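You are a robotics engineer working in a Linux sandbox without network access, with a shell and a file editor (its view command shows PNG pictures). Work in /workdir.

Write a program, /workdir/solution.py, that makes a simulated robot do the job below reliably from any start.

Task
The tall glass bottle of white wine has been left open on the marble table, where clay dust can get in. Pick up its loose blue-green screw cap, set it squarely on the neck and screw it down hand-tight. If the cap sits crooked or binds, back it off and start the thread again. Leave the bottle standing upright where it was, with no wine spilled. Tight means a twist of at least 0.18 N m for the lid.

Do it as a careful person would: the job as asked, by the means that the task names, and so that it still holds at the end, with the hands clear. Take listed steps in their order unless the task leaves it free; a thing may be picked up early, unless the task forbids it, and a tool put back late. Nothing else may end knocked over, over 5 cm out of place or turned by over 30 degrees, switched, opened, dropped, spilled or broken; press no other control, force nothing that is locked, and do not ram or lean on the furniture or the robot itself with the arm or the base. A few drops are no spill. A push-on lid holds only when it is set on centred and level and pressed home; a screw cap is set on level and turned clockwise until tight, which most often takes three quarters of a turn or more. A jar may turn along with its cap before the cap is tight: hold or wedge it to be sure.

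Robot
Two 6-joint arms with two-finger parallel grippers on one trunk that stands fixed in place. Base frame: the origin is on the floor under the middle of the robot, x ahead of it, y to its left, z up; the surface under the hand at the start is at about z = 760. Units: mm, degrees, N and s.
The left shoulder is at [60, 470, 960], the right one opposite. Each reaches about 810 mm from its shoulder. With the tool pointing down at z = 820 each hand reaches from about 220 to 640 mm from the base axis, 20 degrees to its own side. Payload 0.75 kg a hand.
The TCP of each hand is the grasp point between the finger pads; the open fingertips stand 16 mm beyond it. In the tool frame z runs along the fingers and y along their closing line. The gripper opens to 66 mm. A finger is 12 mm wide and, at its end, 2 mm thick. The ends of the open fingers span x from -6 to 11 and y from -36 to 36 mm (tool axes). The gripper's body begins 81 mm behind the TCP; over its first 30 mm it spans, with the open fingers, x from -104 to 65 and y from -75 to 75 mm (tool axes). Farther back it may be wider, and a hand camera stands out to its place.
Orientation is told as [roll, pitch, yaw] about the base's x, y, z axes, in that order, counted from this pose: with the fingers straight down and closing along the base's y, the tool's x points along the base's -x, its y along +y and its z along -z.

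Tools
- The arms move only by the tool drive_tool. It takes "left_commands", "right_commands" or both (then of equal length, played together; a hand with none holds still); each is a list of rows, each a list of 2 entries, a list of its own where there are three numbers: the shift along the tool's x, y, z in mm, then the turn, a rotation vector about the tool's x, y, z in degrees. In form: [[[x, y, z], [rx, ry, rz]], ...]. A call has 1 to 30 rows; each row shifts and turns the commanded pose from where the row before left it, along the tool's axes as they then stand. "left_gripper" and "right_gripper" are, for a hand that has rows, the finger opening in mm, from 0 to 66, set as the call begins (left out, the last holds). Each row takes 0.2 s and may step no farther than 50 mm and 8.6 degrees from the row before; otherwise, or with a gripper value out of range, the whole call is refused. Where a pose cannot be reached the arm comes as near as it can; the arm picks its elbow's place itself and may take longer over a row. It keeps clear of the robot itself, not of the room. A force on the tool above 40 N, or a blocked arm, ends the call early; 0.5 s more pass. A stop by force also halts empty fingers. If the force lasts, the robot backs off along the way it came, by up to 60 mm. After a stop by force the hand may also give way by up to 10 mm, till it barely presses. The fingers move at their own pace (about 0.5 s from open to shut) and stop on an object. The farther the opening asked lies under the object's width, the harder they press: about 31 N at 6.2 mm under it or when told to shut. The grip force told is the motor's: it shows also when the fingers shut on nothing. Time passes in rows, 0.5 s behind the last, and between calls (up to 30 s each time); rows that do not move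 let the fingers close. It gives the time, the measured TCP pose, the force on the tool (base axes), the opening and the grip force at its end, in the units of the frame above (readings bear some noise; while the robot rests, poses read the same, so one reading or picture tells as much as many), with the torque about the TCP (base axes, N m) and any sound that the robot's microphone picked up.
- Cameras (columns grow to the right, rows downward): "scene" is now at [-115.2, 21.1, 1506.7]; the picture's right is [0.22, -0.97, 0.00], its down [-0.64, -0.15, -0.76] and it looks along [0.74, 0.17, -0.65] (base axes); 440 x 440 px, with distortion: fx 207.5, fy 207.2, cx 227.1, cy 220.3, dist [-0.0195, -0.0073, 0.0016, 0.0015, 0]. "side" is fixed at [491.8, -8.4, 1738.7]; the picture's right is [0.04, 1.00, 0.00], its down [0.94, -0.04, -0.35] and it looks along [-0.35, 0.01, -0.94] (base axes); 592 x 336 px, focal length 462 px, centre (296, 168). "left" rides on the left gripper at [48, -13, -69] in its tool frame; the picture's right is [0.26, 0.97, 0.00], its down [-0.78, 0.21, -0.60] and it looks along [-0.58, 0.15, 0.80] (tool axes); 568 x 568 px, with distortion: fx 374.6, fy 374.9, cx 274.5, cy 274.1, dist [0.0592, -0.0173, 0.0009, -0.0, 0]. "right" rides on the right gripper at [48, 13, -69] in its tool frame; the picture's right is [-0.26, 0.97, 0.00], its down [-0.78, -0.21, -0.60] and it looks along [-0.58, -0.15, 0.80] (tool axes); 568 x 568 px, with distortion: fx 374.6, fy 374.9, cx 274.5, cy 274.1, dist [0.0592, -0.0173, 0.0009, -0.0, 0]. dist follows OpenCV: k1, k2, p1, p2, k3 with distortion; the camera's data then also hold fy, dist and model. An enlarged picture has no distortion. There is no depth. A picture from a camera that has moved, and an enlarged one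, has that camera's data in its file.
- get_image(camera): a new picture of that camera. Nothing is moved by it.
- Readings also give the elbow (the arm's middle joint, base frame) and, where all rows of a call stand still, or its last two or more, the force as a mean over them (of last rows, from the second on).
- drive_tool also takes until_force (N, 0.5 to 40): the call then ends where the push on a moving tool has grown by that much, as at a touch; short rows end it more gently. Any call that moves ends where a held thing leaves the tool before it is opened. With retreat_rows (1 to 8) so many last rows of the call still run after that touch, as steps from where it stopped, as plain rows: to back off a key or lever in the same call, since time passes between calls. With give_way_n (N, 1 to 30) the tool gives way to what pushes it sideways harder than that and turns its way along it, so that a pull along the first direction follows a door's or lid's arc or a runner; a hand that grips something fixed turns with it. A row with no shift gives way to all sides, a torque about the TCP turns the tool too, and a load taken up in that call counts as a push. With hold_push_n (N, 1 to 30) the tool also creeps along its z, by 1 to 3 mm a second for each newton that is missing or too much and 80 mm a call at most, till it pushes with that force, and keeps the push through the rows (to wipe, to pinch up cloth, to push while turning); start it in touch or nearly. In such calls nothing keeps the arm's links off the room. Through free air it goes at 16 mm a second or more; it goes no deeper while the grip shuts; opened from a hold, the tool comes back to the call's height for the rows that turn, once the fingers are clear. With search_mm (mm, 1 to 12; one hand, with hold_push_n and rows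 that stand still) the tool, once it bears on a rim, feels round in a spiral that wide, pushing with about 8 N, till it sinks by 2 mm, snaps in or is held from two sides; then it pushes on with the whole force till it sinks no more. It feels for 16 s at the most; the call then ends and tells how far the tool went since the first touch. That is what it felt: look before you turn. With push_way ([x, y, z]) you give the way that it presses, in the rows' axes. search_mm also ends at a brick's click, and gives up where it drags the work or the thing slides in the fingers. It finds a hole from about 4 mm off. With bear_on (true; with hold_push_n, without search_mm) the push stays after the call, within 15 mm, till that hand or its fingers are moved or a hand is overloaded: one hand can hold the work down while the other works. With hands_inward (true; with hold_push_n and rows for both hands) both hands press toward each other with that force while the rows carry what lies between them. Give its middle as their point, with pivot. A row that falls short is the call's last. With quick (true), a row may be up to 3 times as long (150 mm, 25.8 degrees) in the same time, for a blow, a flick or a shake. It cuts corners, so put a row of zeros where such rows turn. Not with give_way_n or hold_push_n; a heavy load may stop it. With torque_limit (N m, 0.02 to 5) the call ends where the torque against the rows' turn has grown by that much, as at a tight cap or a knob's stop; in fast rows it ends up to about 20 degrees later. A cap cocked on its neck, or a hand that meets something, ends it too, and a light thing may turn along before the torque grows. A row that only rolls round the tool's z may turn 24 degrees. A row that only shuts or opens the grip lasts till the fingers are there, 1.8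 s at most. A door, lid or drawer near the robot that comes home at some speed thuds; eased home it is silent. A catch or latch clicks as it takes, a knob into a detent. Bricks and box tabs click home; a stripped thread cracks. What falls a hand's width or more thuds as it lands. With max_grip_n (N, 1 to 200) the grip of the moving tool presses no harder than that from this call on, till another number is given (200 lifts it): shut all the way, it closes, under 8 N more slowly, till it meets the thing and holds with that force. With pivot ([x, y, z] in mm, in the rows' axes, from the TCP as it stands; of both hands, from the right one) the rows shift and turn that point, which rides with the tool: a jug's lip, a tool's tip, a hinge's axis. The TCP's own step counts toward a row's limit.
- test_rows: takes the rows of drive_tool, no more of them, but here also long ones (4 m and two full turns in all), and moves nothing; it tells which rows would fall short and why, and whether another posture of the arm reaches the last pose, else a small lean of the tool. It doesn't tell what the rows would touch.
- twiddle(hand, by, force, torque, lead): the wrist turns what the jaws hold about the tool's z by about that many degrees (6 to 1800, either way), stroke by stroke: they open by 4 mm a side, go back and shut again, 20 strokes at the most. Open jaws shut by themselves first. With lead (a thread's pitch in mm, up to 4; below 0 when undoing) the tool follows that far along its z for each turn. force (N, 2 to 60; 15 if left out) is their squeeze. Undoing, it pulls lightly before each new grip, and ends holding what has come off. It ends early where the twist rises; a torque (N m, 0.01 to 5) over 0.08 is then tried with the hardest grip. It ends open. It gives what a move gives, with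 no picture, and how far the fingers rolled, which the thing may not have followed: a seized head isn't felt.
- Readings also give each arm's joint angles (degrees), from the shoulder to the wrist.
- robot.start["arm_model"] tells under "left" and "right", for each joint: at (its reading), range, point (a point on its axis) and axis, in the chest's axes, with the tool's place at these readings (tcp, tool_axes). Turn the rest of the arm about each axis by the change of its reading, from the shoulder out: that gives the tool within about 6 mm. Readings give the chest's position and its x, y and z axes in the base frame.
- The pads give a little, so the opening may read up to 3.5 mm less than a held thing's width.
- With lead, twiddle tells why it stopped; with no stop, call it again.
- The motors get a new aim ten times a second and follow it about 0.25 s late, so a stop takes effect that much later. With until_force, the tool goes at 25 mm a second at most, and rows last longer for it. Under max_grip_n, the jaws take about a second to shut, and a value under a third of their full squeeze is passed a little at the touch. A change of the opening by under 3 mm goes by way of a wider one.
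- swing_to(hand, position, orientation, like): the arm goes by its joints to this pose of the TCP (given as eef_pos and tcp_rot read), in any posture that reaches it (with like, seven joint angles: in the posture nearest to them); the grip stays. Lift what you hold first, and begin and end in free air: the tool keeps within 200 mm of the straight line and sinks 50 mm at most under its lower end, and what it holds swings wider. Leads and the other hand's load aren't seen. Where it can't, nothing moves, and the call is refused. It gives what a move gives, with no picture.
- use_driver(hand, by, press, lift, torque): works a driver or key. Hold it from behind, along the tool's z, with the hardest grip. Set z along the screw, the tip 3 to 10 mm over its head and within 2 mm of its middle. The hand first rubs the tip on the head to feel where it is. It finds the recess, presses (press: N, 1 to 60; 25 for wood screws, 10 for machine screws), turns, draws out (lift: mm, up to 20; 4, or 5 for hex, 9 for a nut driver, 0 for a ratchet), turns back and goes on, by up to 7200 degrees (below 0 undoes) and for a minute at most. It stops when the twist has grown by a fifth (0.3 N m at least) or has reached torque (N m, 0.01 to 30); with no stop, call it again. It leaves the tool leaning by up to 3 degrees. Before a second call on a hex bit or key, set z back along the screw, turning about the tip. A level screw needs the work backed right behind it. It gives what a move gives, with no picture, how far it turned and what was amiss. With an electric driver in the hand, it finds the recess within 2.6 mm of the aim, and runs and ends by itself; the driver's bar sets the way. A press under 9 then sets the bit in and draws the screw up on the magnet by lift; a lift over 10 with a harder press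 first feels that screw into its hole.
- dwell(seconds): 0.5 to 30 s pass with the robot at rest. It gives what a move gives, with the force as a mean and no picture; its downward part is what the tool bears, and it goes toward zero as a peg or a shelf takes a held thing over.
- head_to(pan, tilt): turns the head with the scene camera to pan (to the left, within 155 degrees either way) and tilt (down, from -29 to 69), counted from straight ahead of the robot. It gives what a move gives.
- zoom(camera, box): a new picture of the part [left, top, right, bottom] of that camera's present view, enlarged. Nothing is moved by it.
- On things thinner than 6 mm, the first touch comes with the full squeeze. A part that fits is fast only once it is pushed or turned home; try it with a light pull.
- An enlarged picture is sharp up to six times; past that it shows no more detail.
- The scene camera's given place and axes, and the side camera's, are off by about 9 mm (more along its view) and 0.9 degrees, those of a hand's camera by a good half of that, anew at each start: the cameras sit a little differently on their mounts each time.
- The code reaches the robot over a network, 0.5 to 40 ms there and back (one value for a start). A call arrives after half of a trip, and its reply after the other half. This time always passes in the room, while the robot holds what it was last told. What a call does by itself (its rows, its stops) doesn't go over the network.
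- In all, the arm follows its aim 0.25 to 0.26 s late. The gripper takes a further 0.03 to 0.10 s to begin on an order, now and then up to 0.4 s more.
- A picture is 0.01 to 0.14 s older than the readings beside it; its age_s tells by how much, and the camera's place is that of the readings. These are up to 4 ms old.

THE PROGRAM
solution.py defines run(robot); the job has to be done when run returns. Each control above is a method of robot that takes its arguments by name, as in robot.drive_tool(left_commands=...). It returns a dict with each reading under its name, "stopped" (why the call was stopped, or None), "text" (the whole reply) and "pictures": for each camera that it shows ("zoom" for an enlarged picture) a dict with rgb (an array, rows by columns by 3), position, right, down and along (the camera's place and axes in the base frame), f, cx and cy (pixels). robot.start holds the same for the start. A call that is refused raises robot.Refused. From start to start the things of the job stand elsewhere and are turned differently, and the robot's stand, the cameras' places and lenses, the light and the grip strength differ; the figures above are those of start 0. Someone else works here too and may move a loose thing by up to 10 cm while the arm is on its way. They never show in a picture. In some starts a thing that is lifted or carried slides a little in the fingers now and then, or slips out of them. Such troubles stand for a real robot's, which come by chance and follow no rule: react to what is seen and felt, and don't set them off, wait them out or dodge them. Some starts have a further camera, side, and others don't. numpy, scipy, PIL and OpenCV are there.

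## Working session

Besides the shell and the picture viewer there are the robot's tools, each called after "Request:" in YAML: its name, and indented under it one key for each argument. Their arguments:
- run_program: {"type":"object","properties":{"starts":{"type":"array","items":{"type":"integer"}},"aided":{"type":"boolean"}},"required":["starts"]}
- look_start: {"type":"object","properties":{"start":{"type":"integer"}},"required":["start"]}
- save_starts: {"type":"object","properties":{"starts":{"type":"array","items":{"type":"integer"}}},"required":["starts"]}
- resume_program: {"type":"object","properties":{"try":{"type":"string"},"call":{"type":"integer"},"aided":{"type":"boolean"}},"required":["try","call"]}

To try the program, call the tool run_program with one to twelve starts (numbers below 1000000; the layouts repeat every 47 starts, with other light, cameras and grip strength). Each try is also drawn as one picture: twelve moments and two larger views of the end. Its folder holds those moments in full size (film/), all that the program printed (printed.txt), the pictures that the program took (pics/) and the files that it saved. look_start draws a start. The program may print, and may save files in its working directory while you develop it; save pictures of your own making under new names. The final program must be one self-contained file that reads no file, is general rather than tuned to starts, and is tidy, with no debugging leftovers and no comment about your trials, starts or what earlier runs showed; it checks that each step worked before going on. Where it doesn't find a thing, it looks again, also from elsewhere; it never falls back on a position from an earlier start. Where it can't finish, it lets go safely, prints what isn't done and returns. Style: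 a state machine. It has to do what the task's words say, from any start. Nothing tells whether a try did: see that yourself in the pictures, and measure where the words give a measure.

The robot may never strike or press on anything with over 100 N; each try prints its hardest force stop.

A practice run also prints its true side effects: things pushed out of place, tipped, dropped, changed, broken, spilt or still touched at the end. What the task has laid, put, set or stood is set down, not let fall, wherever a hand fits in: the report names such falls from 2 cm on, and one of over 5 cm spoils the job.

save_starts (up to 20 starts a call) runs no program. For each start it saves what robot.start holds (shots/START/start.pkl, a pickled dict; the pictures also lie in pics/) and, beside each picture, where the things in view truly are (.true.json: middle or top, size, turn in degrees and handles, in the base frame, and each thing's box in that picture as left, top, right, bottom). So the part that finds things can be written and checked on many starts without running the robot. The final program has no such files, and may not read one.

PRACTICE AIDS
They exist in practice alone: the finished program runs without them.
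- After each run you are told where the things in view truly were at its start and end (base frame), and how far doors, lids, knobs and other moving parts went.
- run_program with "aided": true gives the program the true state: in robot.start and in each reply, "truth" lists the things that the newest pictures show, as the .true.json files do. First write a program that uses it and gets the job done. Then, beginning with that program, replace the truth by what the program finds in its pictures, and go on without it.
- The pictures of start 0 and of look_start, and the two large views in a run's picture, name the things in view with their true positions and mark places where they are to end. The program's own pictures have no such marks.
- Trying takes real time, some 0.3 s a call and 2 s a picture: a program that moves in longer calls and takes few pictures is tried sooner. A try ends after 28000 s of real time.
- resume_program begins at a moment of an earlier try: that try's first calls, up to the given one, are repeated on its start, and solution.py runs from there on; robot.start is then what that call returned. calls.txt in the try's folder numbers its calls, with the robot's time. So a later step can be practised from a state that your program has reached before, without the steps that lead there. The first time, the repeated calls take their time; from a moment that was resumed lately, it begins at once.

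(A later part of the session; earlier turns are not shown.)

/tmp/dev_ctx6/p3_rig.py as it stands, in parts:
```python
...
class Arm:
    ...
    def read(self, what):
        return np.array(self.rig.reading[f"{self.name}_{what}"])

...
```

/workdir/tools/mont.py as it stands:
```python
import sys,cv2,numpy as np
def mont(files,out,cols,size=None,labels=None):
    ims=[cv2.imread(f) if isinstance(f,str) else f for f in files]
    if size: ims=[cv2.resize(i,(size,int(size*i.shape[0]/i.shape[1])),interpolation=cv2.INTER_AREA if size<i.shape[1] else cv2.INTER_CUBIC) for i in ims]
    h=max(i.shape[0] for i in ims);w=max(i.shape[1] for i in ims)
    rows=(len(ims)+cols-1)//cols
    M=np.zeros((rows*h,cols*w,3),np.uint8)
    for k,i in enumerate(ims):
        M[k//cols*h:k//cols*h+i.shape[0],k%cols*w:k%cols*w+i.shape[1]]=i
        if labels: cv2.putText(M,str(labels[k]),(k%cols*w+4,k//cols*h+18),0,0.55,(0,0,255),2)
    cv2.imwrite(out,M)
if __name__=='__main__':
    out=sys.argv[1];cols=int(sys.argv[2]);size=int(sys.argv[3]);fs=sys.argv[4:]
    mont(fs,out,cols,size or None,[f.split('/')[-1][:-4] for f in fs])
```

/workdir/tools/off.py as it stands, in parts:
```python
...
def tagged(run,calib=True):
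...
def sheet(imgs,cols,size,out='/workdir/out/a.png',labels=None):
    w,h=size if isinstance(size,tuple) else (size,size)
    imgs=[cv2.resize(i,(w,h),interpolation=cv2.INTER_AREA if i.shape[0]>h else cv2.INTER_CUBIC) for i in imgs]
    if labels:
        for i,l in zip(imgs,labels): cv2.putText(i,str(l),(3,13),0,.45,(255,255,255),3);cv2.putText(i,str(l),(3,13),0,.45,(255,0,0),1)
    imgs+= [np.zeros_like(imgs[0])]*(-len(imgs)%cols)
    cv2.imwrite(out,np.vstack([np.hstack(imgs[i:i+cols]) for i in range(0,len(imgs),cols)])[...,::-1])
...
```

```bash
cd /workdir && cat dev/p6_plan.py; cat dev/harness.py dev/slip.py dev/rec.py build.sh; cat tools/off.py tools/fits.py tools/ed.py
```

```text
# ---------------------------------------------------------------- planning

HAND_BOXES = [((-27, 27), (-76, 76), (-112, -80)), ((-106, -27), (-25, 25), (-135, -81)),
              ((27, 66), (-28, 28), (-105, -60)), ((-40, 40), (-35, 35), (-230, -112))]
HAND_BODY = np.array([point for box in HAND_BOXES for point in
                      itertools.product(*(np.linspace(low, high, (high - low) // 18 + 2) for low, high in box))])
HELD_CAP = np.array(list(itertools.product((-10, 8, 26), (-16, 0, 16), (-6, 13, 32))))
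FOREARM_RADIUS = 45.0
FULLY_OPEN, LOOSE = 66.0, 50.0
HOLD_DEPTH, MOST_TIP = 53.0, 13
HOLD_RUN_UP, PICK_RUN_UP, HOVER = 75.0, 80.0, 40.0


def finger_points(opening):
    return np.array([(x, side * (opening / 2 + thick * (3 + 25 * s)), 16 - 86 * s) for s in np.linspace(0, 1, 8)
                     for x in np.linspace(-6 - 30 * s, 11 + 25 * s, 3) for thick in (0, 1) for side in (1, -1)])


def hand_points(opening):
    return np.r_[HAND_BODY, finger_points(opening)]


def arm_points(chain, q, hand):
    """Points on a hand, given in its tool frame, and round its forearm."""
    tool, axes, joints = chain.frames(q)
    ring = np.array([rot(turn * unit(joints[4] - joints[2])) @ axes[2] for turn in range(0, 360, 45)])
    return np.r_[tool.outer(hand), (np.linspace(joints[2], joints[4], 16)[:, None] + FOREARM_RADIUS * ring).reshape(-1, 3)]


def bottle_clearance(points, mouth):
    above = points[:, 2] - mouth[2]
    beside = np.hypot(*(points[:, :2] - mouth[:2]).T) - bottle_radius(BOTTLE_HEIGHT + above)
    return np.where(above > 0, np.hypot(np.maximum(beside, 0), above), beside).min()


def backed_off(pose, distance):
    return pose.shifted(-distance * pose.R[:, 2])


def pick_pose(cap, axes):
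    """The tool's pose for a cap on the table: near the fingertips, which stay clear of the table."""
    return Pose(cap + 9.5 * UP - 6.5 * axes[:, 2], axes)


def carrying_pose(held, rim, towards, lean):
    """The tool's pose that has the held cap upright with the middle of its opening at `rim`."""
    axes = leaning(towards, lean)
    axes = rot(turn_onto(axes @ held.axis, UP)) @ axes
    return Pose(rim - axes @ held.p, axes)


def turning_pose(cap, towards, lean):
    """The tool's pose for a cap on the neck: deep in the fingers and clear of the glass."""
    return Pose(cap + 3.0 * UP, leaning(towards, lean))


def tipping(mouth, towards, angle):
    """The motion that tips the bottle over the edge of its foot, to meet a hand that points to a compass way."""
    edge = mouth - BOTTLE_HEIGHT * UP - FOOT_RADIUS * heading(towards)
    return Pose(np.zeros(3), np.eye(3)).turned(angle * heading(towards - 90), edge)


def holding_pose(mouth, towards, lean, tip):
    return Pose(tipping(mouth, towards, tip).outer(mouth - HOLD_DEPTH * UP), leaning(towards, lean))


def best_aim(misses, way):
    """Where to aim the cap, after it has landed on the rim at these offsets. The cameras err most along the fingers."""
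    errors = np.random.default_rng(0).normal(0, (1.2, 0.7, 0), (600, 3)) @ rot(way * UP).T

    def goes_in(offset):
        return 1 / (1 + np.exp((np.linalg.norm(offset + errors, axis=1) - 1.6) / 0.4))

    belief = np.prod([np.ones(len(errors))] + [1 - 0.9 * goes_in(miss) for miss in misses], axis=0)
    return max(-errors, key=lambda aim: goes_in(aim) @ belief)


@dataclass
class Plan:
    """The capper works with its fingers at `lean`. It sets the cap on from the compass way `seating` and turns it from
    the first way of `stroke` to the second. The helper watches, and takes the neck if it can: `hold` is its way, its
    lean and how far the bottle must tip toward it."""
    capper: str
    helper: str
    lean: float
    seating: float
    stroke: tuple
    hold: tuple
    merit: float

    @property
    def grasp(self):
        return self.capper, self.lean

    @property
    def holds_upright(self):
        return bool(self.hold) and self.hold[2] == 0


class Planner:
    """Chooses the hands, their ways of approach and paths that keep clear of the bottle and of each other."""

    def __init__(self, chains):
        self.chains, self.failed = chains, []

    def posture(self, hand, pose, spare=20.0):
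        """Joint angles with the least wrist roll for a pose that is neither far out nor cramped, else None."""
        chain = self.chains[hand]
        wrist = pose.p - chain.hand * pose.R[:, 2] - chain.shoulder
        if chain.spare_reach(pose) < spare or np.hypot(*wrist[:2]) < 125:
            return None
        options = [q for q in chain.solutions(pose) if -95 < q[4] < 116]
        return min(options, key=lambda q: abs(q[3]) + abs(q[5]), default=None)

    def straight_way(self, hand, point):
        return azimuth(point - self.chains[hand].shoulder)

    def holds(self, hand, mouth):
        """Ways to take the neck from the side, each with its drawback. The bottle is tipped only if need be."""
        straight, found = self.straight_way(hand, mouth), []
        for tip in range(0, MOST_TIP + 1):
            for lean, turn in itertools.product((90, 78), (0, 15, -15, 30, -30)):
                hold = straight + turn, lean + 0.7 * tip, tip
                pose = holding_pose(mouth, *hold)
                if all(self.posture(hand, backed_off(pose, d), 15) is not None for d in (0, HOLD_RUN_UP)):
                    if bottle_clearance(pose.outer(HAND_BODY), mouth) > 12:
                        found.append((hold, 0.2 * abs(turn) + 0.5 * (90 - lean) + 30 * bool(tip)))
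            if found:
                break
        return found

    def watching_pose(self, plan, mouth):
        """Where the helper's camera has a near side view of the neck."""
        if plan.hold:
            return backed_off(holding_pose(mouth, *plan.hold), HOLD_RUN_UP)
        for distance, turn, lean in itertools.product(range(130, 560, 20), (0, 20, -20, 40, -40), (85, 70)):
            pose = backed_off(holding_pose(mouth, self.straight_way(plan.helper, mouth) + turn, lean), distance)
            if self.posture(plan.helper, pose) is not None:
                return pose
        raise Trouble("no place to watch the neck from")

    def turning_ways(self, hand, mouth, lean, reserve):
        """Compass ways from which the hand can work on the neck, with some reach in reserve."""
        ways = self.straight_way(hand, mouth) + np.arange(-100, 101, 5)
        postures = [self.posture(hand, turning_pose(mouth - 8 * UP, way, lean), reserve) for way in ways]
        return [way for way, q in zip(ways, postures) if q is not None and abs(q[4]) > 15]

    def beside(self, hold, hand, mouth, lean, ways):
        """Those of the ways that stay in reach and clear of the other hand while that holds the neck."""
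        tipped = tipping(mouth, hold[0], hold[2])
        holding = KDTree(holding_pose(mouth, *hold).outer(hand_points(26)))
        for way in ways:
            pose = tipped * turning_pose(mouth - 8 * UP, way, lean)
            gaps = holding.query(pose.outer(hand_points(LOOSE)), distance_upper_bound=25)[0]
            if gaps.min() > 8 and gaps[:len(HAND_BODY)].min() > 20 and self.posture(hand, pose, 8) is not None:
                yield way

    def seating_ways(self, hand, mouth, lean, ways, watching):
        """The merit of each way to set the cap on. Two cameras fix it best when they look askew to each other."""
        hovering = {way: turning_pose(mouth + (HOVER + CAP_HEIGHT) * UP, way, lean) for way in ways}
        return {way: min(self.chains[hand].spare_reach(pose), 38) - abs(abs(wrap(way - watching - 180)) - 45) / 2
                for way, pose in hovering.items() if self.posture(hand, pose, 6) is not None}

    def plans(self, mouth):
        """Ways to do the job at the bottle, the best first. Those like the ones that have failed count for less."""
        found = []
        for (capper, helper), (lean, reserve) in itertools.product((HANDS, HANDS[::-1]), ((45, 30), (53, 30), (53, 10))):
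            ways = self.turning_ways(capper, mouth, lean, reserve)
            for hold, drawback in [*self.holds(helper, mouth), (None, 100)]:
                free = list(self.beside(hold, capper, mouth, lean, ways)) if hold else ways
                seatings = self.seating_ways(capper, mouth, lean, free, hold[0] if hold else self.straight_way(helper, mouth))
                drawback += lean - 15 - reserve + sum(3 + 4 * np.allclose(old.hold or 0, hold or 0, atol=6)
                                                      for old in self.failed[1:] if old.capper == capper)
                for (i, low), (j, high) in itertools.combinations(enumerate(free), 2):
                    within = [way for way in seatings if low <= way <= high]
                    if within and 5 <= j - i <= 10 and high - low < 5 * (j - i) + 1:
                        skewed = abs((low + high) / 2 - self.straight_way(capper, mouth))
                        spare = min(self.chains[capper].spare_reach(turning_pose(mouth, way, lean)) for way in (low, high))
                        merit = high - low - drawback - 0.2 * skewed + 0.2 * min(spare, 70)
                        found.append(Plan(capper, helper, lean, max(within, key=seatings.get), (high, low), hold, merit))
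        return sorted(found, key=lambda plan: -plan.merit)

    def pick(self, hand, lean, cap, mouth):
        """The best pose to take the cap from the table, and its merit."""
        best, distance = (None, -np.inf), np.linalg.norm(cap - self.chains[hand].shoulder)
        for turn in range(-70, 71, 10):
            pose = pick_pose(cap, leaning(self.straight_way(hand, cap) + turn, lean))
            stations = [pose, backed_off(pose, PICK_RUN_UP / 2), backed_off(pose, PICK_RUN_UP)]
            postures = [self.posture(hand, station) for station in stations]
            if any(q is None for q in postures):
                continue
            swept = np.concatenate([station.outer(hand_points(FULLY_OPEN)) for station in stations])
            room, beyond = bottle_clearance(swept, mouth), max(swept[:, 0].max() - max(cap[0], mouth[0]) - 45, 0)
            straight_wrist = max(14 - min(abs(q[4]) for q in postures), 0) * (2.0 if turn else 0.3)
            merit = min(room, 20) + 0.3 * min(room, 40) - 0.15 * abs(turn) - straight_wrist - 0.04 * distance - 0.5 * beyond
            if room > 8 and merit > best[1]:
                best = pose, merit
        return best

    def choose(self, cap, mouth, begun=None):
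        """The plan and the pick that go best together. The hand of a plan `begun` has the cap and needs no pick."""
        options = {}
        for plan in self.plans(mouth):
            if plan.grasp not in options:
                pose, merit = (None, 30) if begun and plan.grasp == begun.grasp else self.pick(*plan.grasp, cap, mouth)
                options[plan.grasp] = plan.merit + merit, plan, pose
        merit, plan, pose = max(options.values(), key=lambda option: option[0], default=(-np.inf, None, None))
        if merit == -np.inf:
            raise Trouble("no hand can take the cap and bring it to the neck")
        return plan, pose

    def grasps(self, hand, cap, way, mouth):
        """The tool's axes for all grasps of a cap on the table that are in reach and clear of the bottle."""
        found = []
        for turn, lean in itertools.product(range(0, 360, 15), (-35, -20, 0, 20, 35, 45)):
            pose = pick_pose(cap, leaning(way + turn, lean))
            stations = pose, backed_off(pose, PICK_RUN_UP)
            if all(self.posture(hand, station, 12) is not None for station in stations):
                swept = np.concatenate([station.outer(hand_points(FULLY_OPEN)) for station in stations])
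                if bottle_clearance(swept, mouth) > 10 and swept[:, 0].max() < max(cap[0], mouth[0]) + 90:
                    found.append(pose.R)
        return np.reshape(found, (-1, 3, 3))

    def turning_over(self, cap, places, mouth):
        """A hand, its axes to take a fallen cap, and its axes and a place to set it down upright, or ready for that."""
        takes = {hand: [axes for axes in self.grasps(hand, cap.middle, azimuth(cap.axis), mouth)
                        if not 0.1 < abs(axes[:, 1] @ cap.axis) < 0.99] for hand in HANDS}
        options = []
        for place in places:
            puts = {hand: self.grasps(hand, place, 0, mouth) for hand in HANDS}
            ready = np.concatenate([np.einsum("aij,bj->abi", each, each[:, 2]).reshape(-1, 3) for each in puts.values()])
            ready = np.r_[ready[np.abs(ready[:, 2]) < 0.3], [UP]]
            for hand in HANDS:
                for take, put in itertools.product(takes[hand], puts[hand]):
                    axis = put @ take.T @ cap.axis
                    if axis[2] > 0.9 or abs(axis[2]) < 0.2:
                        options.append((3 * axis[2] if axis[2] > 0.9 else np.sort(ready @ axis)[-9:].mean(), hand, take, put, place))
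        if not options:
            raise Trouble("no hand can stand the fallen cap up")
        return max(options, key=lambda option: option[0])[1:]

    def route(self, hand, start, goal, shape, mouth, other):
        """Postures that lead from `start` to `goal` clear of the bottle, the table and the other arm's points."""
        chain, other = self.chains[hand], KDTree(other)

        def room(q):
            points = arm_points(chain, q, shape)
            return min(bottle_clearance(points, mouth), points[:, 2].min() - TABLE,
                       other.query(points, distance_upper_bound=40)[0].min())

        def safety(route):
            """The least share of the wanted room: 30 mm, and less near an end that is itself cramped."""
            path = np.concatenate([np.linspace(a, b, int(np.abs(b - a).max() / 3) + 3) for a, b in zip([start] + route, route)])
            rooms, places = np.array([room(q) for q in path]), np.array([chain.pose(q).p for q in path])
            wanted = [0.8 * rooms[end] + 0.2 * np.linalg.norm(places - places[end], axis=1) for end in (0, -1)]
            return (rooms / np.clip(np.minimum(*wanted), 1, 30))[1:].min()

        def detours(q):
            pose = chain.pose(q)
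            inward = unit((chain.shoulder - pose.p) * [1, 1, 0])
            level = unit(pose.R[:, 2] * [1, 1, 0] + 1e-3 * inward)
            shifts = [70 * UP, -60 * level, 70 * inward, 100 * UP - 60 * level, 130 * UP + 110 * inward,
                      max(mouth[2] + 70 - pose.p[2], 40) * UP]
            return [[]] + [[via] for via in (chain.nearest(pose.shifted(shift), q) for shift in shifts) if via is not None]

        def arches():
            for way in np.random.default_rng(0).normal(0, 1, (300, 7)):
                between = start + (goal - start) * np.clip(0.5 + 0.25 * way[6], 0.1, 0.9)
                via = np.clip(between + 12 * way[:6], chain.limits[:, 0] + 5, chain.limits[:, 1] - 5)
                if chain.pose(via).p[2] > chain.pose(between).p[2] + 20:
                    yield [via, goal]

        if room(goal) < 10:
            raise Trouble(f"no room for the {hand} hand")
        best, most = None, 0.5
        for route in itertools.chain(sorted((a + b + [goal] for a in detours(start) for b in detours(goal)), key=len), arches()):
            share = safety(route)
            if share > most:
                best, most = route, share
            if share >= 1:
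                break
        if best is None:
            raise Trouble(f"no clear path for the {hand} hand")
        return best


# ---- development harness
_out=None;_rec=None
def _say(*a): print(f"[{len(_rec.log)-1}]",*a,file=_out);_out.flush()
_locate=locate
def locate(shape,view,guess,reach,tilt=1.0,height=None):
    b=_locate(shape,view,guess,reach,tilt,height);n=[k for k in('CAP','CAP_ON_TABLE','CAP_ON_NECK','NECK','BOTTLE') if globals()[k] is shape][0]
    if not(n=='NECK' and height==1.5 or n=='CAP' and tilt==10 and reach!=10): _say(f'     {view.camera[0]} {n} {b.match:.2f}',b.p.round(1),'d',(b.p-guess.p).round(1),f'tilt {b.tilt:.1f}')
    _rec.log[-1][1].setdefault('fits',[]).append((n,b.p,b.axis,b.match,guess.p,guess.axis,reach,tilt,height));return b
_locate_cap=locate_cap
def locate_cap(view,guess,reach):
    b=_locate_cap(view,guess,reach);_say(f'     {view.camera[0]} anycap {b.match:.2f}',b.p.round(1),'d',(b.p-guess.p).round(1),f'tilt {b.tilt:.1f}');return b
_offset=offset_from_neck
def offset_from_neck(cap,view,offset,sight):
    o=_offset(cap,view,offset,sight);_say('     second view changes',(o-offset).round(1));return o
_rwr=right_way_round
def right_way_round(cap,views):
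    b=_rwr(cap,views);_say('     way round',cap.axis.round(2),'->',b.axis.round(2));return b
_to=Planner.turning_over
def _turning_over(s,cap,places,mouth):
    r=_to(s,cap,places,mouth);_say('   TURN',r[0],'take z',r[1][:,2].round(2),'x',r[1][:,0].round(2),'put z',r[2][:,2].round(2),'x',r[2][:,0].round(2),'axis',cap.axis.round(2),'->',(r[2]@r[1].T@cap.axis).round(2),r[3].round());return r
Planner.turning_over=_turning_over
def _wrap(name,state):
    f=getattr(Job,name)
    def g(self,*a,**k):
        if state: _say(name.upper(),f"t={self.rig.reading['t']:.0f}",_rec.tr());_rec.log[-1][1]['before']=name
        try: r=f(self,*a,**k)
        except Exception as e: _say('  !!',name,repr(e));raise
        if name=='seat': _say('   aim',self.aim.round(1),'misses',np.round(self.misses,1).tolist())
        if name=='survey': _say(self.rig.calibration.values.round(1).tolist());_pickle.dump(self.rig.calibration.values,open('cal.pkl','wb'))
        if name=="adopt": p=self.plan;_say("   PLAN",p.capper,p.lean,np.round(p.stroke),p.hold and np.round(p.hold),round(p.merit),'seat',round(p.seating))
        elif name=='turn_to': self._tw=getattr(self,'_tw',[])+[r];self._w=self.capper.opening(),self.capper.read('gripper_force')
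        elif name=='tip_bottle': _say('   tip',a,self.capper.opening(),_rec.tr())
        elif name=='stroke':
            n=round(r[0]/(a[0][0]-a[0][1]));_say('   stroke',round(r[0]),r[1],(np.array(self._tw[-n:])-a[1][:n]).round(2),*self._w,'drift',a[2].round(1),_rec.tr())
        elif not state: _say('  ',name,*[np.round(x,2) for x in r],_rec.tr())
        return r
    g.__name__=name;setattr(Job,name,g)
for _n in 'survey find approach pick watch carry align seat turn_over come_to_cap pluck hold run_down screw inspect back_off lift_off set_down recover finish give_up'.split(): _wrap(_n,True)
for _n in 'adopt turn_to tip_bottle stroke measure_carried measure_on_neck'.split(): _wrap(_n,False)
def run(robot):
    global _out,_rec
    _rec=Rec(robot);_out=open('diag.txt','w')
    try: Job(_rec).run()
    finally: _say('END',_rec.tr());_rec.save();_out.close()

_go=Arm.go;_slip={'n':0,'at':None}
def _go2(self,route,speed=30.0,learn=0.0):
    r=_go(self,route,speed,learn)
    if _slip['at'] is None: _slip['at']=1+int(abs(self.rig.robot.start['left_eef_pos'][0]*10))%5
    if self.grips() and self.opening()>29:
        _slip['n']+=1
        if _slip['n']==_slip['at']:
            _say('   INJECT slip at',self.tool().p.round())
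            self.drive([self.command]*2,**{f'{self.name}_gripper':42});self.drive([self.command]*8,**{f'{self.name}_gripper':0})
    return r
Arm.go=_go2
MOST_VISITS=7
def _stop(self): _say('STOP',_rec.tr());self.put_cap_down();self.clear_hands()
Job.watch=_stop


import pickle as _pickle, time as _time
np.set_printoptions(precision=2, suppress=True, linewidth=170)
class Rec:
    def __init__(s,robot):
        s._r=robot;s.start=robot.start;s.Refused=robot.Refused;s.log=[('start',{},robot.start)]
    def __getattr__(s,name):
        def call(**k):
            try: d=getattr(s._r,name)(**k)
            except s.Refused as e:
                s.log.append((name,k,{'refused':str(e)}));raise
            s.log.append((name,k,d));return d
        return call
    def save(s):
        for n,k,d in s.log:
            for c in (d.get('pictures') or {}).values():
                if not isinstance(c['rgb'],bytes): c['rgb']=cv2.imencode('.png',c['rgb'])[1].tobytes()
        _pickle.dump(s.log,open('log.pkl','wb'))
    def truth(s,name):
        for n,k,d in s.log[::-1]:
            for t in d.get('truth') or []:
                if t['name']==name: return t
    def tr(s):
        f=lambda t: t and (t.get('centre'),'yaw',t.get('yaw'),'tilt',t.get('tilt'),{k:v for k,v in t.items() if k not in('name','centre','yaw','tilt','size','foot_top_z')} or '')
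        return f"B{f(s.truth('white wine bottle'))} C{f(s.truth('lid'))}".replace("'",'').replace('.0,',',').replace(', ',' ')
#!/bin/bash
cd /workdir
if [ "$1" = final ]; then cat dev/p[0-9]*.py > solution.py; else cat dev/p[0-9]*.py dev/rec.py dev/harness.py $(for n in "$@"; do echo dev/$n.py; done) > solution.py; fi
python3 -m py_compile solution.py; date
import pickle,sys,glob,time
import numpy as np
np.set_printoptions(precision=2,suppress=True,linewidth=190)
for f in sorted(glob.glob('/workdir/dev/p[0-9]*.py')): exec(compile(open(f).read(),f,'exec'))
def loadlog(run):
    L=pickle.load(open(f'/workdir/runs/{run}/log.pkl','rb'))
    for n,k,d in L:
        for c in (d.get('pictures') or {}).values():
            if isinstance(c['rgb'],bytes): c['rgb']=cv2.imdecode(np.frombuffer(c['rgb'],np.uint8),1)
    return L
def chains_of(st):
    chest=Pose(np.array(st['chest position']),np.array(st['chest axes']).T)
    return {h:Chain(st['arm_model'][h],chest) for h in HANDS}
def views_of(L):
    last={};out=[]
    for k,(n,a,d) in enumerate(L):
        last.update(d)
        for cn,c in (d.get('pictures') or {}).items():
            cam=a['camera'] if cn=='zoom' else cn
            v=View(cam,c,np.array(last[cam+'_joint angles'])[JOINTS] if cam in HANDS else None);v.k=k;v.zoom=cn=='zoom';v.last=dict(last);out.append(v)
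    return out
def told(d,h): return Pose(np.array(d[h+'_eef_pos']),Rotation.from_euler('xyz',d[h+'_tcp_rot'],degrees=True).as_matrix()@FINGERS_DOWN)
sys.path.insert(0,'/workdir/tools')
from mont import mont
def calibrated(run,nsurvey=24):
    L=loadlog(run);ch=chains_of(L[0][2]);V=[v for v in views_of(L) if v.camera!='side' and v.k>0]
    c=Calibration(ch);S=[v for v in V if v.k<=nsurvey+2 and (v.camera in HANDS or v.zoom)];c.fit(S)
    for v in V:
        if v not in S: v.pose=c.camera_pose(v)
    return L,V,c,S
def rectify(v,B,z0,z1,half,s):
    d=unit((B-v.pose.p)*[1,1,0]);side=np.cross(d,UP)
    zz,xx=np.meshgrid(np.arange(z1,z0,-1/s),np.arange(-half,half,1/s),indexing='ij')
    u=v.project(B*[1,1,0]+zz[...,None]*UP+xx[...,None]*side).astype(np.float32)
    return cv2.remap(v.rgb,u[...,0],u[...,1],cv2.INTER_CUBIC)[...,::-1].copy()
def tagged(run,calib=True):
    L=loadlog(run);ch=chains_of(L[0][2]);V=[v for v in views_of(L) if v.camera!='side' and v.k>0]
    for v in V:
        v.tag=L[v.k][1].get('tag');v.truth={}
        for n,a,d in L[:v.k+1]:
            for t in d.get('truth') or []: v.truth[t['name']]=t
    c=Calibration(ch);f=f'/workdir/runs/{run}/cal.pkl'
    import os
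    if calib:
        if os.path.exists(f): c.values=pickle.load(open(f,'rb'))
        else:
            for h in HANDS:
                S=[v for v in V if v.tag=='survey' and v.camera==h];c.fit_fingers(S,told(S[-1].last,h),S[-1].last[h+'_gripper_width'])
            c.fit([v for v in V if v.tag in('survey','tile')]);pickle.dump(c.values,open(f,'wb'))
    for v in V:
        v.pose=c.camera_pose(v)
        if v.camera in HANDS: v.tool=c.true(v.camera,v.joints,told(v.last,v.camera));v.opening=v.last[v.camera+'_gripper_width']
    return L,V,c
def sheet(imgs,cols,size,out='/workdir/out/a.png',labels=None):
    w,h=size if isinstance(size,tuple) else (size,size)
    imgs=[cv2.resize(i,(w,h),interpolation=cv2.INTER_AREA if i.shape[0]>h else cv2.INTER_CUBIC) for i in imgs]
    if labels:
        for i,l in zip(imgs,labels): cv2.putText(i,str(l),(3,13),0,.45,(255,255,255),3);cv2.putText(i,str(l),(3,13),0,.45,(255,0,0),1)
    imgs+= [np.zeros_like(imgs[0])]*(-len(imgs)%cols)
    cv2.imwrite(out,np.vstack([np.hstack(imgs[i:i+cols]) for i in range(0,len(imgs),cols)])[...,::-1])
def overlay(shape,body,view,k=2,crop=True):
    px=edges_of(shape,body,view)[1];im=cv2.resize((255*(view.rgb/255.)**.75).astype(np.uint8),None,fx=k,fy=k,interpolation=cv2.INTER_CUBIC)
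    r=max(10,int(np.ptp(px,axis=0).max()*k/22))
    for p in px: cv2.circle(im,tuple(((p+.5)*k*16-8).astype(int).tolist()),r,(255,0,0),-1,cv2.LINE_AA,4)
    if crop:
        c=(px.min(0)+px.max(0))/2*k;h=int(min(np.ptp(px,axis=0).max()*k*.65,600))+4;im=cv2.getRectSubPix(im,(2*h,2*h),tuple(np.clip(c,0,view.size[0]*k-1)))
    return im
def TB(v): return np.r_[v.truth['white wine bottle']['centre'][:2],1056.]
def TC(v): return np.array(v.truth['lid']['centre'])
R23=['023_start%d'%s for s in range(103,110)]
import sys
exec(open('/workdir/tools/off.py').read())
run=sys.argv[1];ks=[int(a) for a in sys.argv[2:]]
L,V,c=tagged(run);ims=[];labs=[]
for v in V:
    if v.k in ks:
        im=(255*(v.rgb/255.)**.8).astype(np.uint8).copy();k=2
        im=cv2.resize(im,None,fx=k,fy=k,interpolation=cv2.INTER_CUBIC);lab=f'{v.k}{v.camera[0]}'
        for f in L[v.k][1].get('fits',[]):
            px=edges_of(globals()[f[0]],Body(f[1],f[2]),v)[1];lab+=f' {f[0]} {f[3]:.2f}'
            for p in px: cv2.circle(im,tuple(((p+.5)*k*16-8).astype(int).tolist()),40,(255,0,0) if 'CAP' in f[0] else (255,0,255),-1,cv2.LINE_AA,4)
        ims.append(im);labs.append(lab)
n=len(ims);cols=min(n,3 if n<7 else 4);sheet(ims,cols,min(1400//cols,600),labels=labs)
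class Ed:
    def __init__(s,name): s.p=f'/workdir/dev/{name}.py';s.s=open(s.p).read()
    def rep(s,a,b):
        assert s.s.count(a)==1,(s.s.count(a),a);s.s=s.s.replace(a,b);s.save()
    def cut(s,a,b,new):
        assert s.s.count(a)==1,(s.s.count(a),a);i=s.s.index(a);j=s.s.index(b,i+1) if b else len(s.s);s.s=s.s[:i]+new+s.s[j:];s.save()
    def save(s): open(s.p,'w').write(s.s)
```

```bash
cd /workdir && cat dev/p1_geom.py dev/p3_rig.py
```

```text
import copy
import itertools
from collections import Counter
from dataclasses import dataclass, field

import cv2
import numpy as np
from scipy import ndimage, sparse
from scipy.optimize import least_squares
from scipy.spatial import KDTree
from scipy.spatial.transform import Rotation

UP = np.array([0.0, 0.0, 1.0])
FINGERS_DOWN = np.diag([-1.0, 1.0, -1.0])
JOINTS = [0, 1, 3, 4, 5, 6]
HANDS = ("left", "right")


# ---------------------------------------------------------------- geometry

def unit(v):
    v = np.asarray(v, float)
    return v / np.maximum(np.linalg.norm(v, axis=-1, keepdims=True), 1e-12)


def rot(vector):
    """Rotation matrix of a rotation vector in degrees."""
    return cv2.Rodrigues(np.radians(np.asarray(vector, float)))[0]


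def rotvec(matrix):
    return Rotation.from_matrix(matrix).as_rotvec(degrees=True)


def angle_between(a, b):
    return float(np.degrees(np.arccos(np.clip(unit(a) @ unit(b), -1, 1))))


def azimuth(v):
    return float(np.degrees(np.arctan2(v[1], v[0])))


def heading(degrees):
    return np.array([np.cos(np.radians(degrees)), np.sin(np.radians(degrees)), 0.0])


def wrap(degrees):
    return (degrees + 180.0) % 360.0 - 180.0


def turn_onto(a, b):
    """The shortest rotation vector that turns the direction a onto b."""
    return unit(np.cross(a, b)) * angle_between(a, b)


def leaning(towards, lean):
    """Tool axes with the fingers raised by `lean` from straight down to the compass way `towards`."""
    return rot([0, 0, towards]) @ rot([0, -lean, 0]) @ FINGERS_DOWN


def skew(v):
    out = np.zeros(v.shape[:-1] + (3, 3))
    out[..., 0, 1], out[..., 0, 2], out[..., 1, 2] = -v[..., 2], v[..., 1], -v[..., 0]
    return out - np.swapaxes(out, -1, -2)


@dataclass
class Pose:
    p: np.ndarray
    R: np.ndarray

    def __mul__(self, other):
        return Pose(self.p + self.R @ other.p, self.R @ other.R)

    def inverse(self):
        return Pose(-self.R.T @ self.p, self.R.T)

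    def outer(self, points):
        return np.asarray(points, float) @ self.R.T + self.p

    def inner(self, points):
        return (np.asarray(points, float) - self.p) @ self.R

    def shifted(self, by):
        return Pose(self.p + by, self.R)

    def turned(self, vector, about):
        turn = rot(vector)
        return Pose(about + turn @ (self.p - about), turn @ self.R)

    def minus(self, other):
        """Shift (mm) and turn (degrees), in base axes, that lead from `other` to this pose."""
        return np.r_[self.p - other.p, rotvec(self.R @ other.R.T)]

    def plus(self, step):
        return Pose(self.p + step[:3], rot(step[3:]) @ self.R)


class View:
    """A picture with its lens and the pose of its camera."""

    def __init__(self, camera, picture, joints=None):
        self.camera, self.joints, self.rgb = camera, joints, picture["rgb"]
        self.f = float(picture["f"])
        self.K = np.array([[self.f, 0, picture["cx"] - 0.5],
                           [0, picture.get("fy", self.f), picture["cy"] - 0.5], [0, 0, 1]])
        self.dist = np.array(picture.get("dist", np.zeros(5)), float)
        u, _, vt = np.linalg.svd(np.array([picture["right"], picture["down"], picture["along"]]).T)
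        self.told = self.pose = Pose(np.array(picture["position"], float), u @ vt)
        self.size = np.array(self.rgb.shape[1::-1])

    def project(self, points):
        """Pixels of base-frame points; what lies far outside the lens's field lands far off the picture."""
        local = self.pose.inner(points)
        x = local[..., :2] / np.maximum(local[..., 2:], 1e-3)
        r2 = np.minimum((x * x).sum(-1, keepdims=True), 2.5)
        k1, k2, p1, p2, k3 = self.dist
        tangential = np.array([p2, p1])
        x = x * (1 + r2 * (k1 + r2 * (k2 + r2 * k3)) + 2 * np.clip(x @ tangential, -0.1, 0.1)[..., None]) + r2 * tangential
        return np.clip(x * self.K.diagonal()[:2] + self.K[:2, 2], -3e4, 3e4)

    def normalised(self, pixels):
        return cv2.undistortPoints(np.asarray(pixels, float).reshape(-1, 1, 2), self.K, self.dist)[:, 0]

    def rays(self, pixels):
        x = self.normalised(pixels)
        return unit(np.c_[x, np.ones(len(x))] @ self.pose.R.T)

    def at_height(self, pixel, z):
        ray = self.rays(pixel)[0]
        return self.pose.p + ray * (z - self.pose.p[2]) / min(ray[2], -1e-3)

    def shows(self, pixels, margin=0):
        return ((pixels >= margin) & (pixels <= self.size - 1 - margin)).all(-1)

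    def scale(self, point):
        """Pixels per mm at a point."""
        return self.f / max(self.pose.inner(point)[2], 1.0)

    def robot_mask(self, width):
        """The near-black patches at least `width` pixels wide: fingers, arms and the robot's stand."""
        dark = (self.rgb.max(2) < 75) & (np.ptp(self.rgb, axis=2) < 28)
        return cv2.morphologyEx(dark.astype(np.uint8), cv2.MORPH_OPEN, np.ones((int(width) | 1,) * 2))


class Chain:
    """Kinematics of one arm: three joints that place the wrist and three that meet in it."""

    def __init__(self, model, chest):
        self.axes = unit(np.array(model["axis"])[JOINTS] @ chest.R.T)
        self.points = chest.outer(np.array(model["point"])[JOINTS])
        self.home = chest * Pose(np.array(model["tcp"]), Rotation.from_matrix(np.array(model["tool_axes"]).T).as_matrix())
        self.home, self.axes, self.points = self.frames(-np.array(model["at"])[JOINTS])
        self.limits = np.array(model["range"])[JOINTS]
        self.shoulder, elbow, wrist = self.points[[1, 2, 4]]
        self.upper, self.fore = np.linalg.norm(elbow - self.shoulder), np.linalg.norm(wrist - elbow)
        self.hand = np.linalg.norm(self.home.p - wrist)
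        self.crook = angle_between(elbow - self.shoulder, wrist - elbow)

    def frames(self, q):
        """The tool's pose and each joint's axis and point at the joint angles q."""
        link, axes, points = Pose(np.zeros(3), np.eye(3)), [], []
        for axis, point, angle in zip(self.axes, self.points, q):
            axes.append(link.R @ axis)
            points.append(link.outer(point))
            turn = rot(axis * angle)
            link = link * Pose(point - turn @ point, turn)
        return link * self.home, np.array(axes), np.array(points)

    def pose(self, q):
        return self.frames(q)[0]

    def jacobian(self, q, at=None):
        tool, axes, points = self.frames(q)
        return np.r_[np.radians(np.cross(axes, (tool.p if at is None else at) - points)).T, axes.T]

    def spare_reach(self, pose):
        return self.upper + self.fore - np.linalg.norm(pose.p - self.hand * pose.R[:, 2] - self.shoulder)

    def solutions(self, pose):
        """Elbow-up joint angles for a pose: one set for each way of bending the wrist."""
        reach = pose.p - self.hand * pose.R[:, 2] - self.shoulder
        span = np.linalg.norm(reach)
        if not 100 < span < self.upper + self.fore:
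            return []
        at_shoulder, at_wrist = (np.degrees(np.arccos((a * a + span * span - b * b) / (2 * a * span)))
                                 for a, b in ((self.upper, self.fore), (self.fore, self.upper)))
        q = np.zeros(6)
        q[:3] = (azimuth(reach) * self.axes[0, 2], angle_between(reach, UP) - at_shoulder - self.crook,
                 at_shoulder + at_wrist + self.crook)
        straight, axes, _ = self.frames(q)
        basis = np.array([np.cross(axes[4], axes[3]), axes[4], axes[3]]).T
        turn = basis.T @ pose.R @ straight.R.T @ basis
        roll, bend, spin = np.degrees([np.arctan2(turn[1, 2], turn[0, 2]), np.arccos(np.clip(turn[2, 2], -1, 1)),
                                       np.arctan2(turn[2, 1], -turn[2, 0])])
        sense = np.sign(axes[3] @ axes[5])
        both = [np.r_[q[:3], wrap(np.array([roll + flip, side * bend, sense * (spin + flip)]))]
                for side, flip in ((1, 0), (-1, 180))]
        return [s for s in both if (s > self.limits[:, 0] + 3).all() and (s < self.limits[:, 1] - 3).all()]

    def nearest(self, pose, like):
        return min(self.solutions(pose), key=lambda q: np.abs(q - like).sum(), default=None)


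# ---------------------------------------------------------------- the robot

OUT_OF_REACH = "out of reach"


class Trouble(Exception):
    """A step did not work out."""


class Arm:
    """One arm in terms of true tool poses. Its commands lead each joint by what friction holds it back."""

    def __init__(self, rig, name):
        self.rig, self.name, self.chain = rig, name, rig.chains[name]
        self.command = self.told()
        self.learned = np.zeros((2, 6))
        self.shut = False

    def read(self, what):
        return np.array(self.rig.reading[f"{self.name}_{what}"])

    def told(self):
        turn = Rotation.from_euler("xyz", self.read("tcp_rot"), degrees=True).as_matrix()
        return Pose(self.read("eef_pos"), turn @ FINGERS_DOWN)

    def joints(self):
        return self.read("joint angles")[JOINTS]

    def opening(self):
        return float(self.read("gripper_width"))

    def grips(self):
        return self.shut and self.opening() > 15

    def offsets(self):
        return self.rig.calibration.offsets(self.name)

    def tool(self):
        return self.rig.calibration.true(self.name, self.joints(), self.told())

    def posture(self, told=None):
        """True joint angles, finer than their readings, for the told pose or one near it."""
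        q = self.joints()
        for _ in range(2):
            miss = (told or self.told()).minus(self.chain.pose(q))
            q = q + np.linalg.lstsq(np.r_[self.chain.jacobian(q), 0.03 * np.eye(6)], np.r_[miss, np.zeros(6)], rcond=None)[0]
        return q + self.offsets()

    def postures(self, poses):
        """True joint angles along true poses, each nearest to the one before."""
        out, q = [], self.posture()
        for pose in poses:
            q = self.chain.nearest(pose, q)
            if q is None:
                raise Trouble(f"the {self.name} arm cannot reach {np.round(pose.p)}")
            out.append(q)
        return out

    def leads(self, q):
        """How far a command must lead each joint to move it down (first row) or up (second row)."""
        lever = np.hypot(*(self.chain.frames(q)[2][4] - self.chain.shoulder)[:2]) - 250
        middle, half = [0, -0.0035 * lever, -0.1, 0, 0, 0], [0.15, 0.8 + 0.0017 * lever, 0.5, 0.2, 0.3, 0.2]
        return middle + np.outer([-1, 1], half) + self.learned

    def aims(self, route, speed):
        """Aims through true postures at `speed` mm a row, and the sense in which each joint moves last."""
        q, aims, sense = self.posture(), [], np.zeros(6, int)
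        lead = self.posture(self.command) - q
        for goal in route:
            fine = [self.chain.pose(between) for between in np.linspace(q, goal, 9)]
            steps = 8 * np.array([b.minus(a) for a, b in zip(fine, fine[1:])])
            count = max(np.linalg.norm(steps[:, :3], axis=1).max() / speed, np.abs(goal - q).max() / 9,
                        np.linalg.norm(steps[:, 3:], axis=1).max() / min(7.0, 0.4 * speed + 2))
            moving = np.abs(goal - q) > 0.02
            sense[moving] = np.sign(goal - q)[moving]
            for between in np.linspace(q, goal, int(count) + 2)[1:]:
                lead = np.where(sense, np.choose(sense > 0, self.leads(between)), lead)
                aims.append(self.chain.pose(between + lead - self.offsets()))
            q = goal
        return aims, sense

    def rows(self, aims):
        rows, last = [], self.command
        for aim in aims:
            way = aim.minus(last)
            count = int(max(np.linalg.norm(way[:3]) / 48, np.linalg.norm(way[3:]) / 8.3)) + 1
            poses = [last.plus(way * share) for share in np.linspace(0, 1, count + 1)]
            steps = [a.inverse() * b for a, b in zip(poses, poses[1:])]
            rows += [[step.p.tolist(), rotvec(step.R).tolist()] for step in steps]
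            last = aim
        return rows

    def drive(self, aims, **options):
        """Play aims (poses as the motors count them). Returns why it stopped, if it did."""
        return self.rig.drive({self: aims}, **options)

    def go(self, route, speed=30.0, learn=0.0):
        """Move through true postures; `learn` is the share of the last miss that is put down to friction."""
        aims, sense = self.aims(route, speed)
        before, stopped = self.posture(), self.drive(aims)
        if stopped and stopped != OUT_OF_REACH:
            raise Trouble(f"the {self.name} arm was stopped: {stopped}")
        if not stopped:
            miss = (route[-1] - self.posture()) * sense
            miss = np.where(np.abs(self.posture() - before) < 0.05, np.maximum(miss, 0.15), miss)
            self.learned[(sense > 0).astype(int), range(6)] += learn * sense * np.clip(miss, -0.8, 0.8)
            self.learned = np.clip(self.learned, -1.2, 1.2)
        return stopped

    def swing(self, route):
        """Go by the joints. Past a straight wrist the robot has to find its own way."""
        if self.go(route, learn=0.5):
            q = route[-1] - self.offsets()
            aim = self.chain.pose(q)
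            turn = Rotation.from_matrix(aim.R @ FINGERS_DOWN).as_euler("xyz", degrees=True)
            stopped = self.rig.call("swing_to", hand=self.name, position=aim.p.tolist(), orientation=turn.tolist(),
                                    like=np.insert(q, 2, 0.0).tolist())["stopped"]
            self.command = self.told() if stopped else aim
            if stopped:
                raise Trouble(f"the {self.name} arm was stopped: {stopped}")

    def line(self, goal, speed=15.0, learn=0.5):
        """Go straight to a true pose."""
        start = self.tool()
        way = goal.minus(start)
        count = int(max(np.linalg.norm(way[:3]) / speed, np.linalg.norm(way[3:]) / 5)) + 1
        route = self.postures([start.plus(way * share) for share in np.linspace(0, 1, count + 1)[1:]])
        self.go(route, 1.6 * speed + 8, learn)

    def correct(self, goal, height, learn=0.7):
        """One small move toward a true pose. The sticky lifting joints rest while the height is good enough."""
        q, miss = self.posture(), goal.minus(self.tool())
        weights = np.array([3, 3, 1.5 if abs(miss[2]) > height else 0.2, 1.2, 1.2, 1.2])
        jacobian, free = self.chain.jacobian(q) * weights[:, None], np.ones(6)
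        for least in (0, 0.06, 0.06):
            step = np.linalg.lstsq(np.r_[jacobian * free, 0.3 * np.eye(6)], np.r_[miss * weights, np.zeros(6)], rcond=None)[0]
            free *= np.abs(step) > least * np.array([0.5, 2, 2.5, 1.5, 1.5, 3])
        self.go([q + step * free], 8.0, learn)

    def settle(self, goal, across=0.7, height=1.5, tries=8):
        """Correct the command until the tool stands at a true pose. Returns what is missing."""
        for _ in range(tries):
            miss = goal.minus(self.tool())
            if np.hypot(*miss[:2]) < across and abs(miss[2]) < height and np.linalg.norm(miss[3:]) < 1.5:
                break
            self.correct(goal, height)
        return goal.minus(self.tool())

    def ease(self):
        """Stop straining against friction and against what the hand holds or touches."""
        q = self.posture()
        self.drive([self.chain.pose(q + self.leads(q).mean(0) - self.offsets())])

    def grip(self, opening):
        """Set the fingers and wait for them. Returns the opening that they reach."""
        self.shut = opening == 0
        self.drive([self.command] * 3, **{f"{self.name}_gripper": opening})
        return self.opening()


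class Rig:
    """The robot's arms, cameras and latest readings."""

    def __init__(self, robot):
        self.robot, self.reading = robot, dict(robot.start)
        chest = Pose(np.array(self.reading["chest position"]), np.array(self.reading["chest axes"]).T)
        self.chains = {hand: Chain(self.reading["arm_model"][hand], chest) for hand in HANDS}
        self.calibration = Calibration(self.chains)
        self.arms = {hand: Arm(self, hand) for hand in HANDS}
        self.lenses = {}

    def call(self, control, **arguments):
        reply = getattr(self.robot, control)(**arguments)
        self.reading.update(reply)
        return reply

    def _view(self, camera, picture):
        view = View(camera, picture, self.arms[camera].joints() if camera in HANDS else None)
        view.pose = self.calibration.camera_pose(view)
        return view

    def look(self, camera):
        view = self._view(camera, self.call("get_image", camera=camera)["pictures"][camera])
        self.lenses[camera] = view, self.arms[camera].told() if camera in HANDS else None
        return view

    def lens(self, camera):
        """The camera's whole field as it stands now, with an old picture in it."""
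        view, tool = self.lenses[camera]
        view = copy.copy(view)
        if camera in HANDS:
            view.told, view.joints = self.arms[camera].told() * tool.inverse() * view.told, self.arms[camera].joints()
        view.pose = self.calibration.camera_pose(view)
        return view

    def zoom(self, camera, points, margin):
        """An enlarged picture of some points and `margin` mm round them."""
        lens, points = self.lens(camera), np.atleast_2d(points)
        pixels = np.clip(lens.project(points), 0, lens.size)
        half = np.ptp(pixels, axis=0).max() / 2 + margin * lens.scale(points.mean(0))
        half = np.clip(half, lens.size.max() / 12, lens.size.min() / 2 - 1)
        middle = np.clip((pixels.min(0) + pixels.max(0)) / 2, half + 0.5, lens.size - half - 0.5)
        box = np.r_[middle - half, middle + half].tolist()
        return self._view(camera, self.call("zoom", camera=camera, box=box)["pictures"]["zoom"])

    def turn_head(self, pan, tilt):
        self.call("head_to", pan=pan, tilt=tilt)
        self.look("scene")

    def drive(self, aims, **options):
        """Play the aims of one arm or of both. Returns why it stopped, if it did."""
        rows = {arm: arm.rows(path) for arm, path in aims.items()}
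        length, stopped = max(map(len, rows.values())), None
        for first in range(0, length, 30):
            part = {f"{arm.name}_commands": (own + [[[0, 0, 0], [0, 0, 0]]] * (length - len(own)))[first:first + 30]
                    for arm, own in rows.items()}
            reply = self.call("drive_tool", **part, **options)
            stopped = reply["stopped"] or (OUT_OF_REACH if OUT_OF_REACH in reply["text"] else None)
            if stopped:
                break
        for arm, path in aims.items():
            arm.command = arm.told() if stopped else path[-1]
        return stopped
```

```bash
cd /workdir && cat > tools/t1.py <<'E'
exec(open('/workdir/tools/off.py').read())
ims=[];labs=[]
for run,ks in (('032_start149',(112,127,138,143)),('032_start148',(62,77,78,81,94)),('032_start147',(63,)),('032_start143',(37,66))):
    L,V,c=tagged(run)
    for v in V:
        if v.k in ks:
            ims.append((255*(v.rgb/255.)**.8).astype(np.uint8));labs.append(f'{run[-3:]} {v.k}{v.camera[0]}')
sheet(ims,4,330,labels=labs)
E
python3 tools/t1.py
```

```text
(no output)
```

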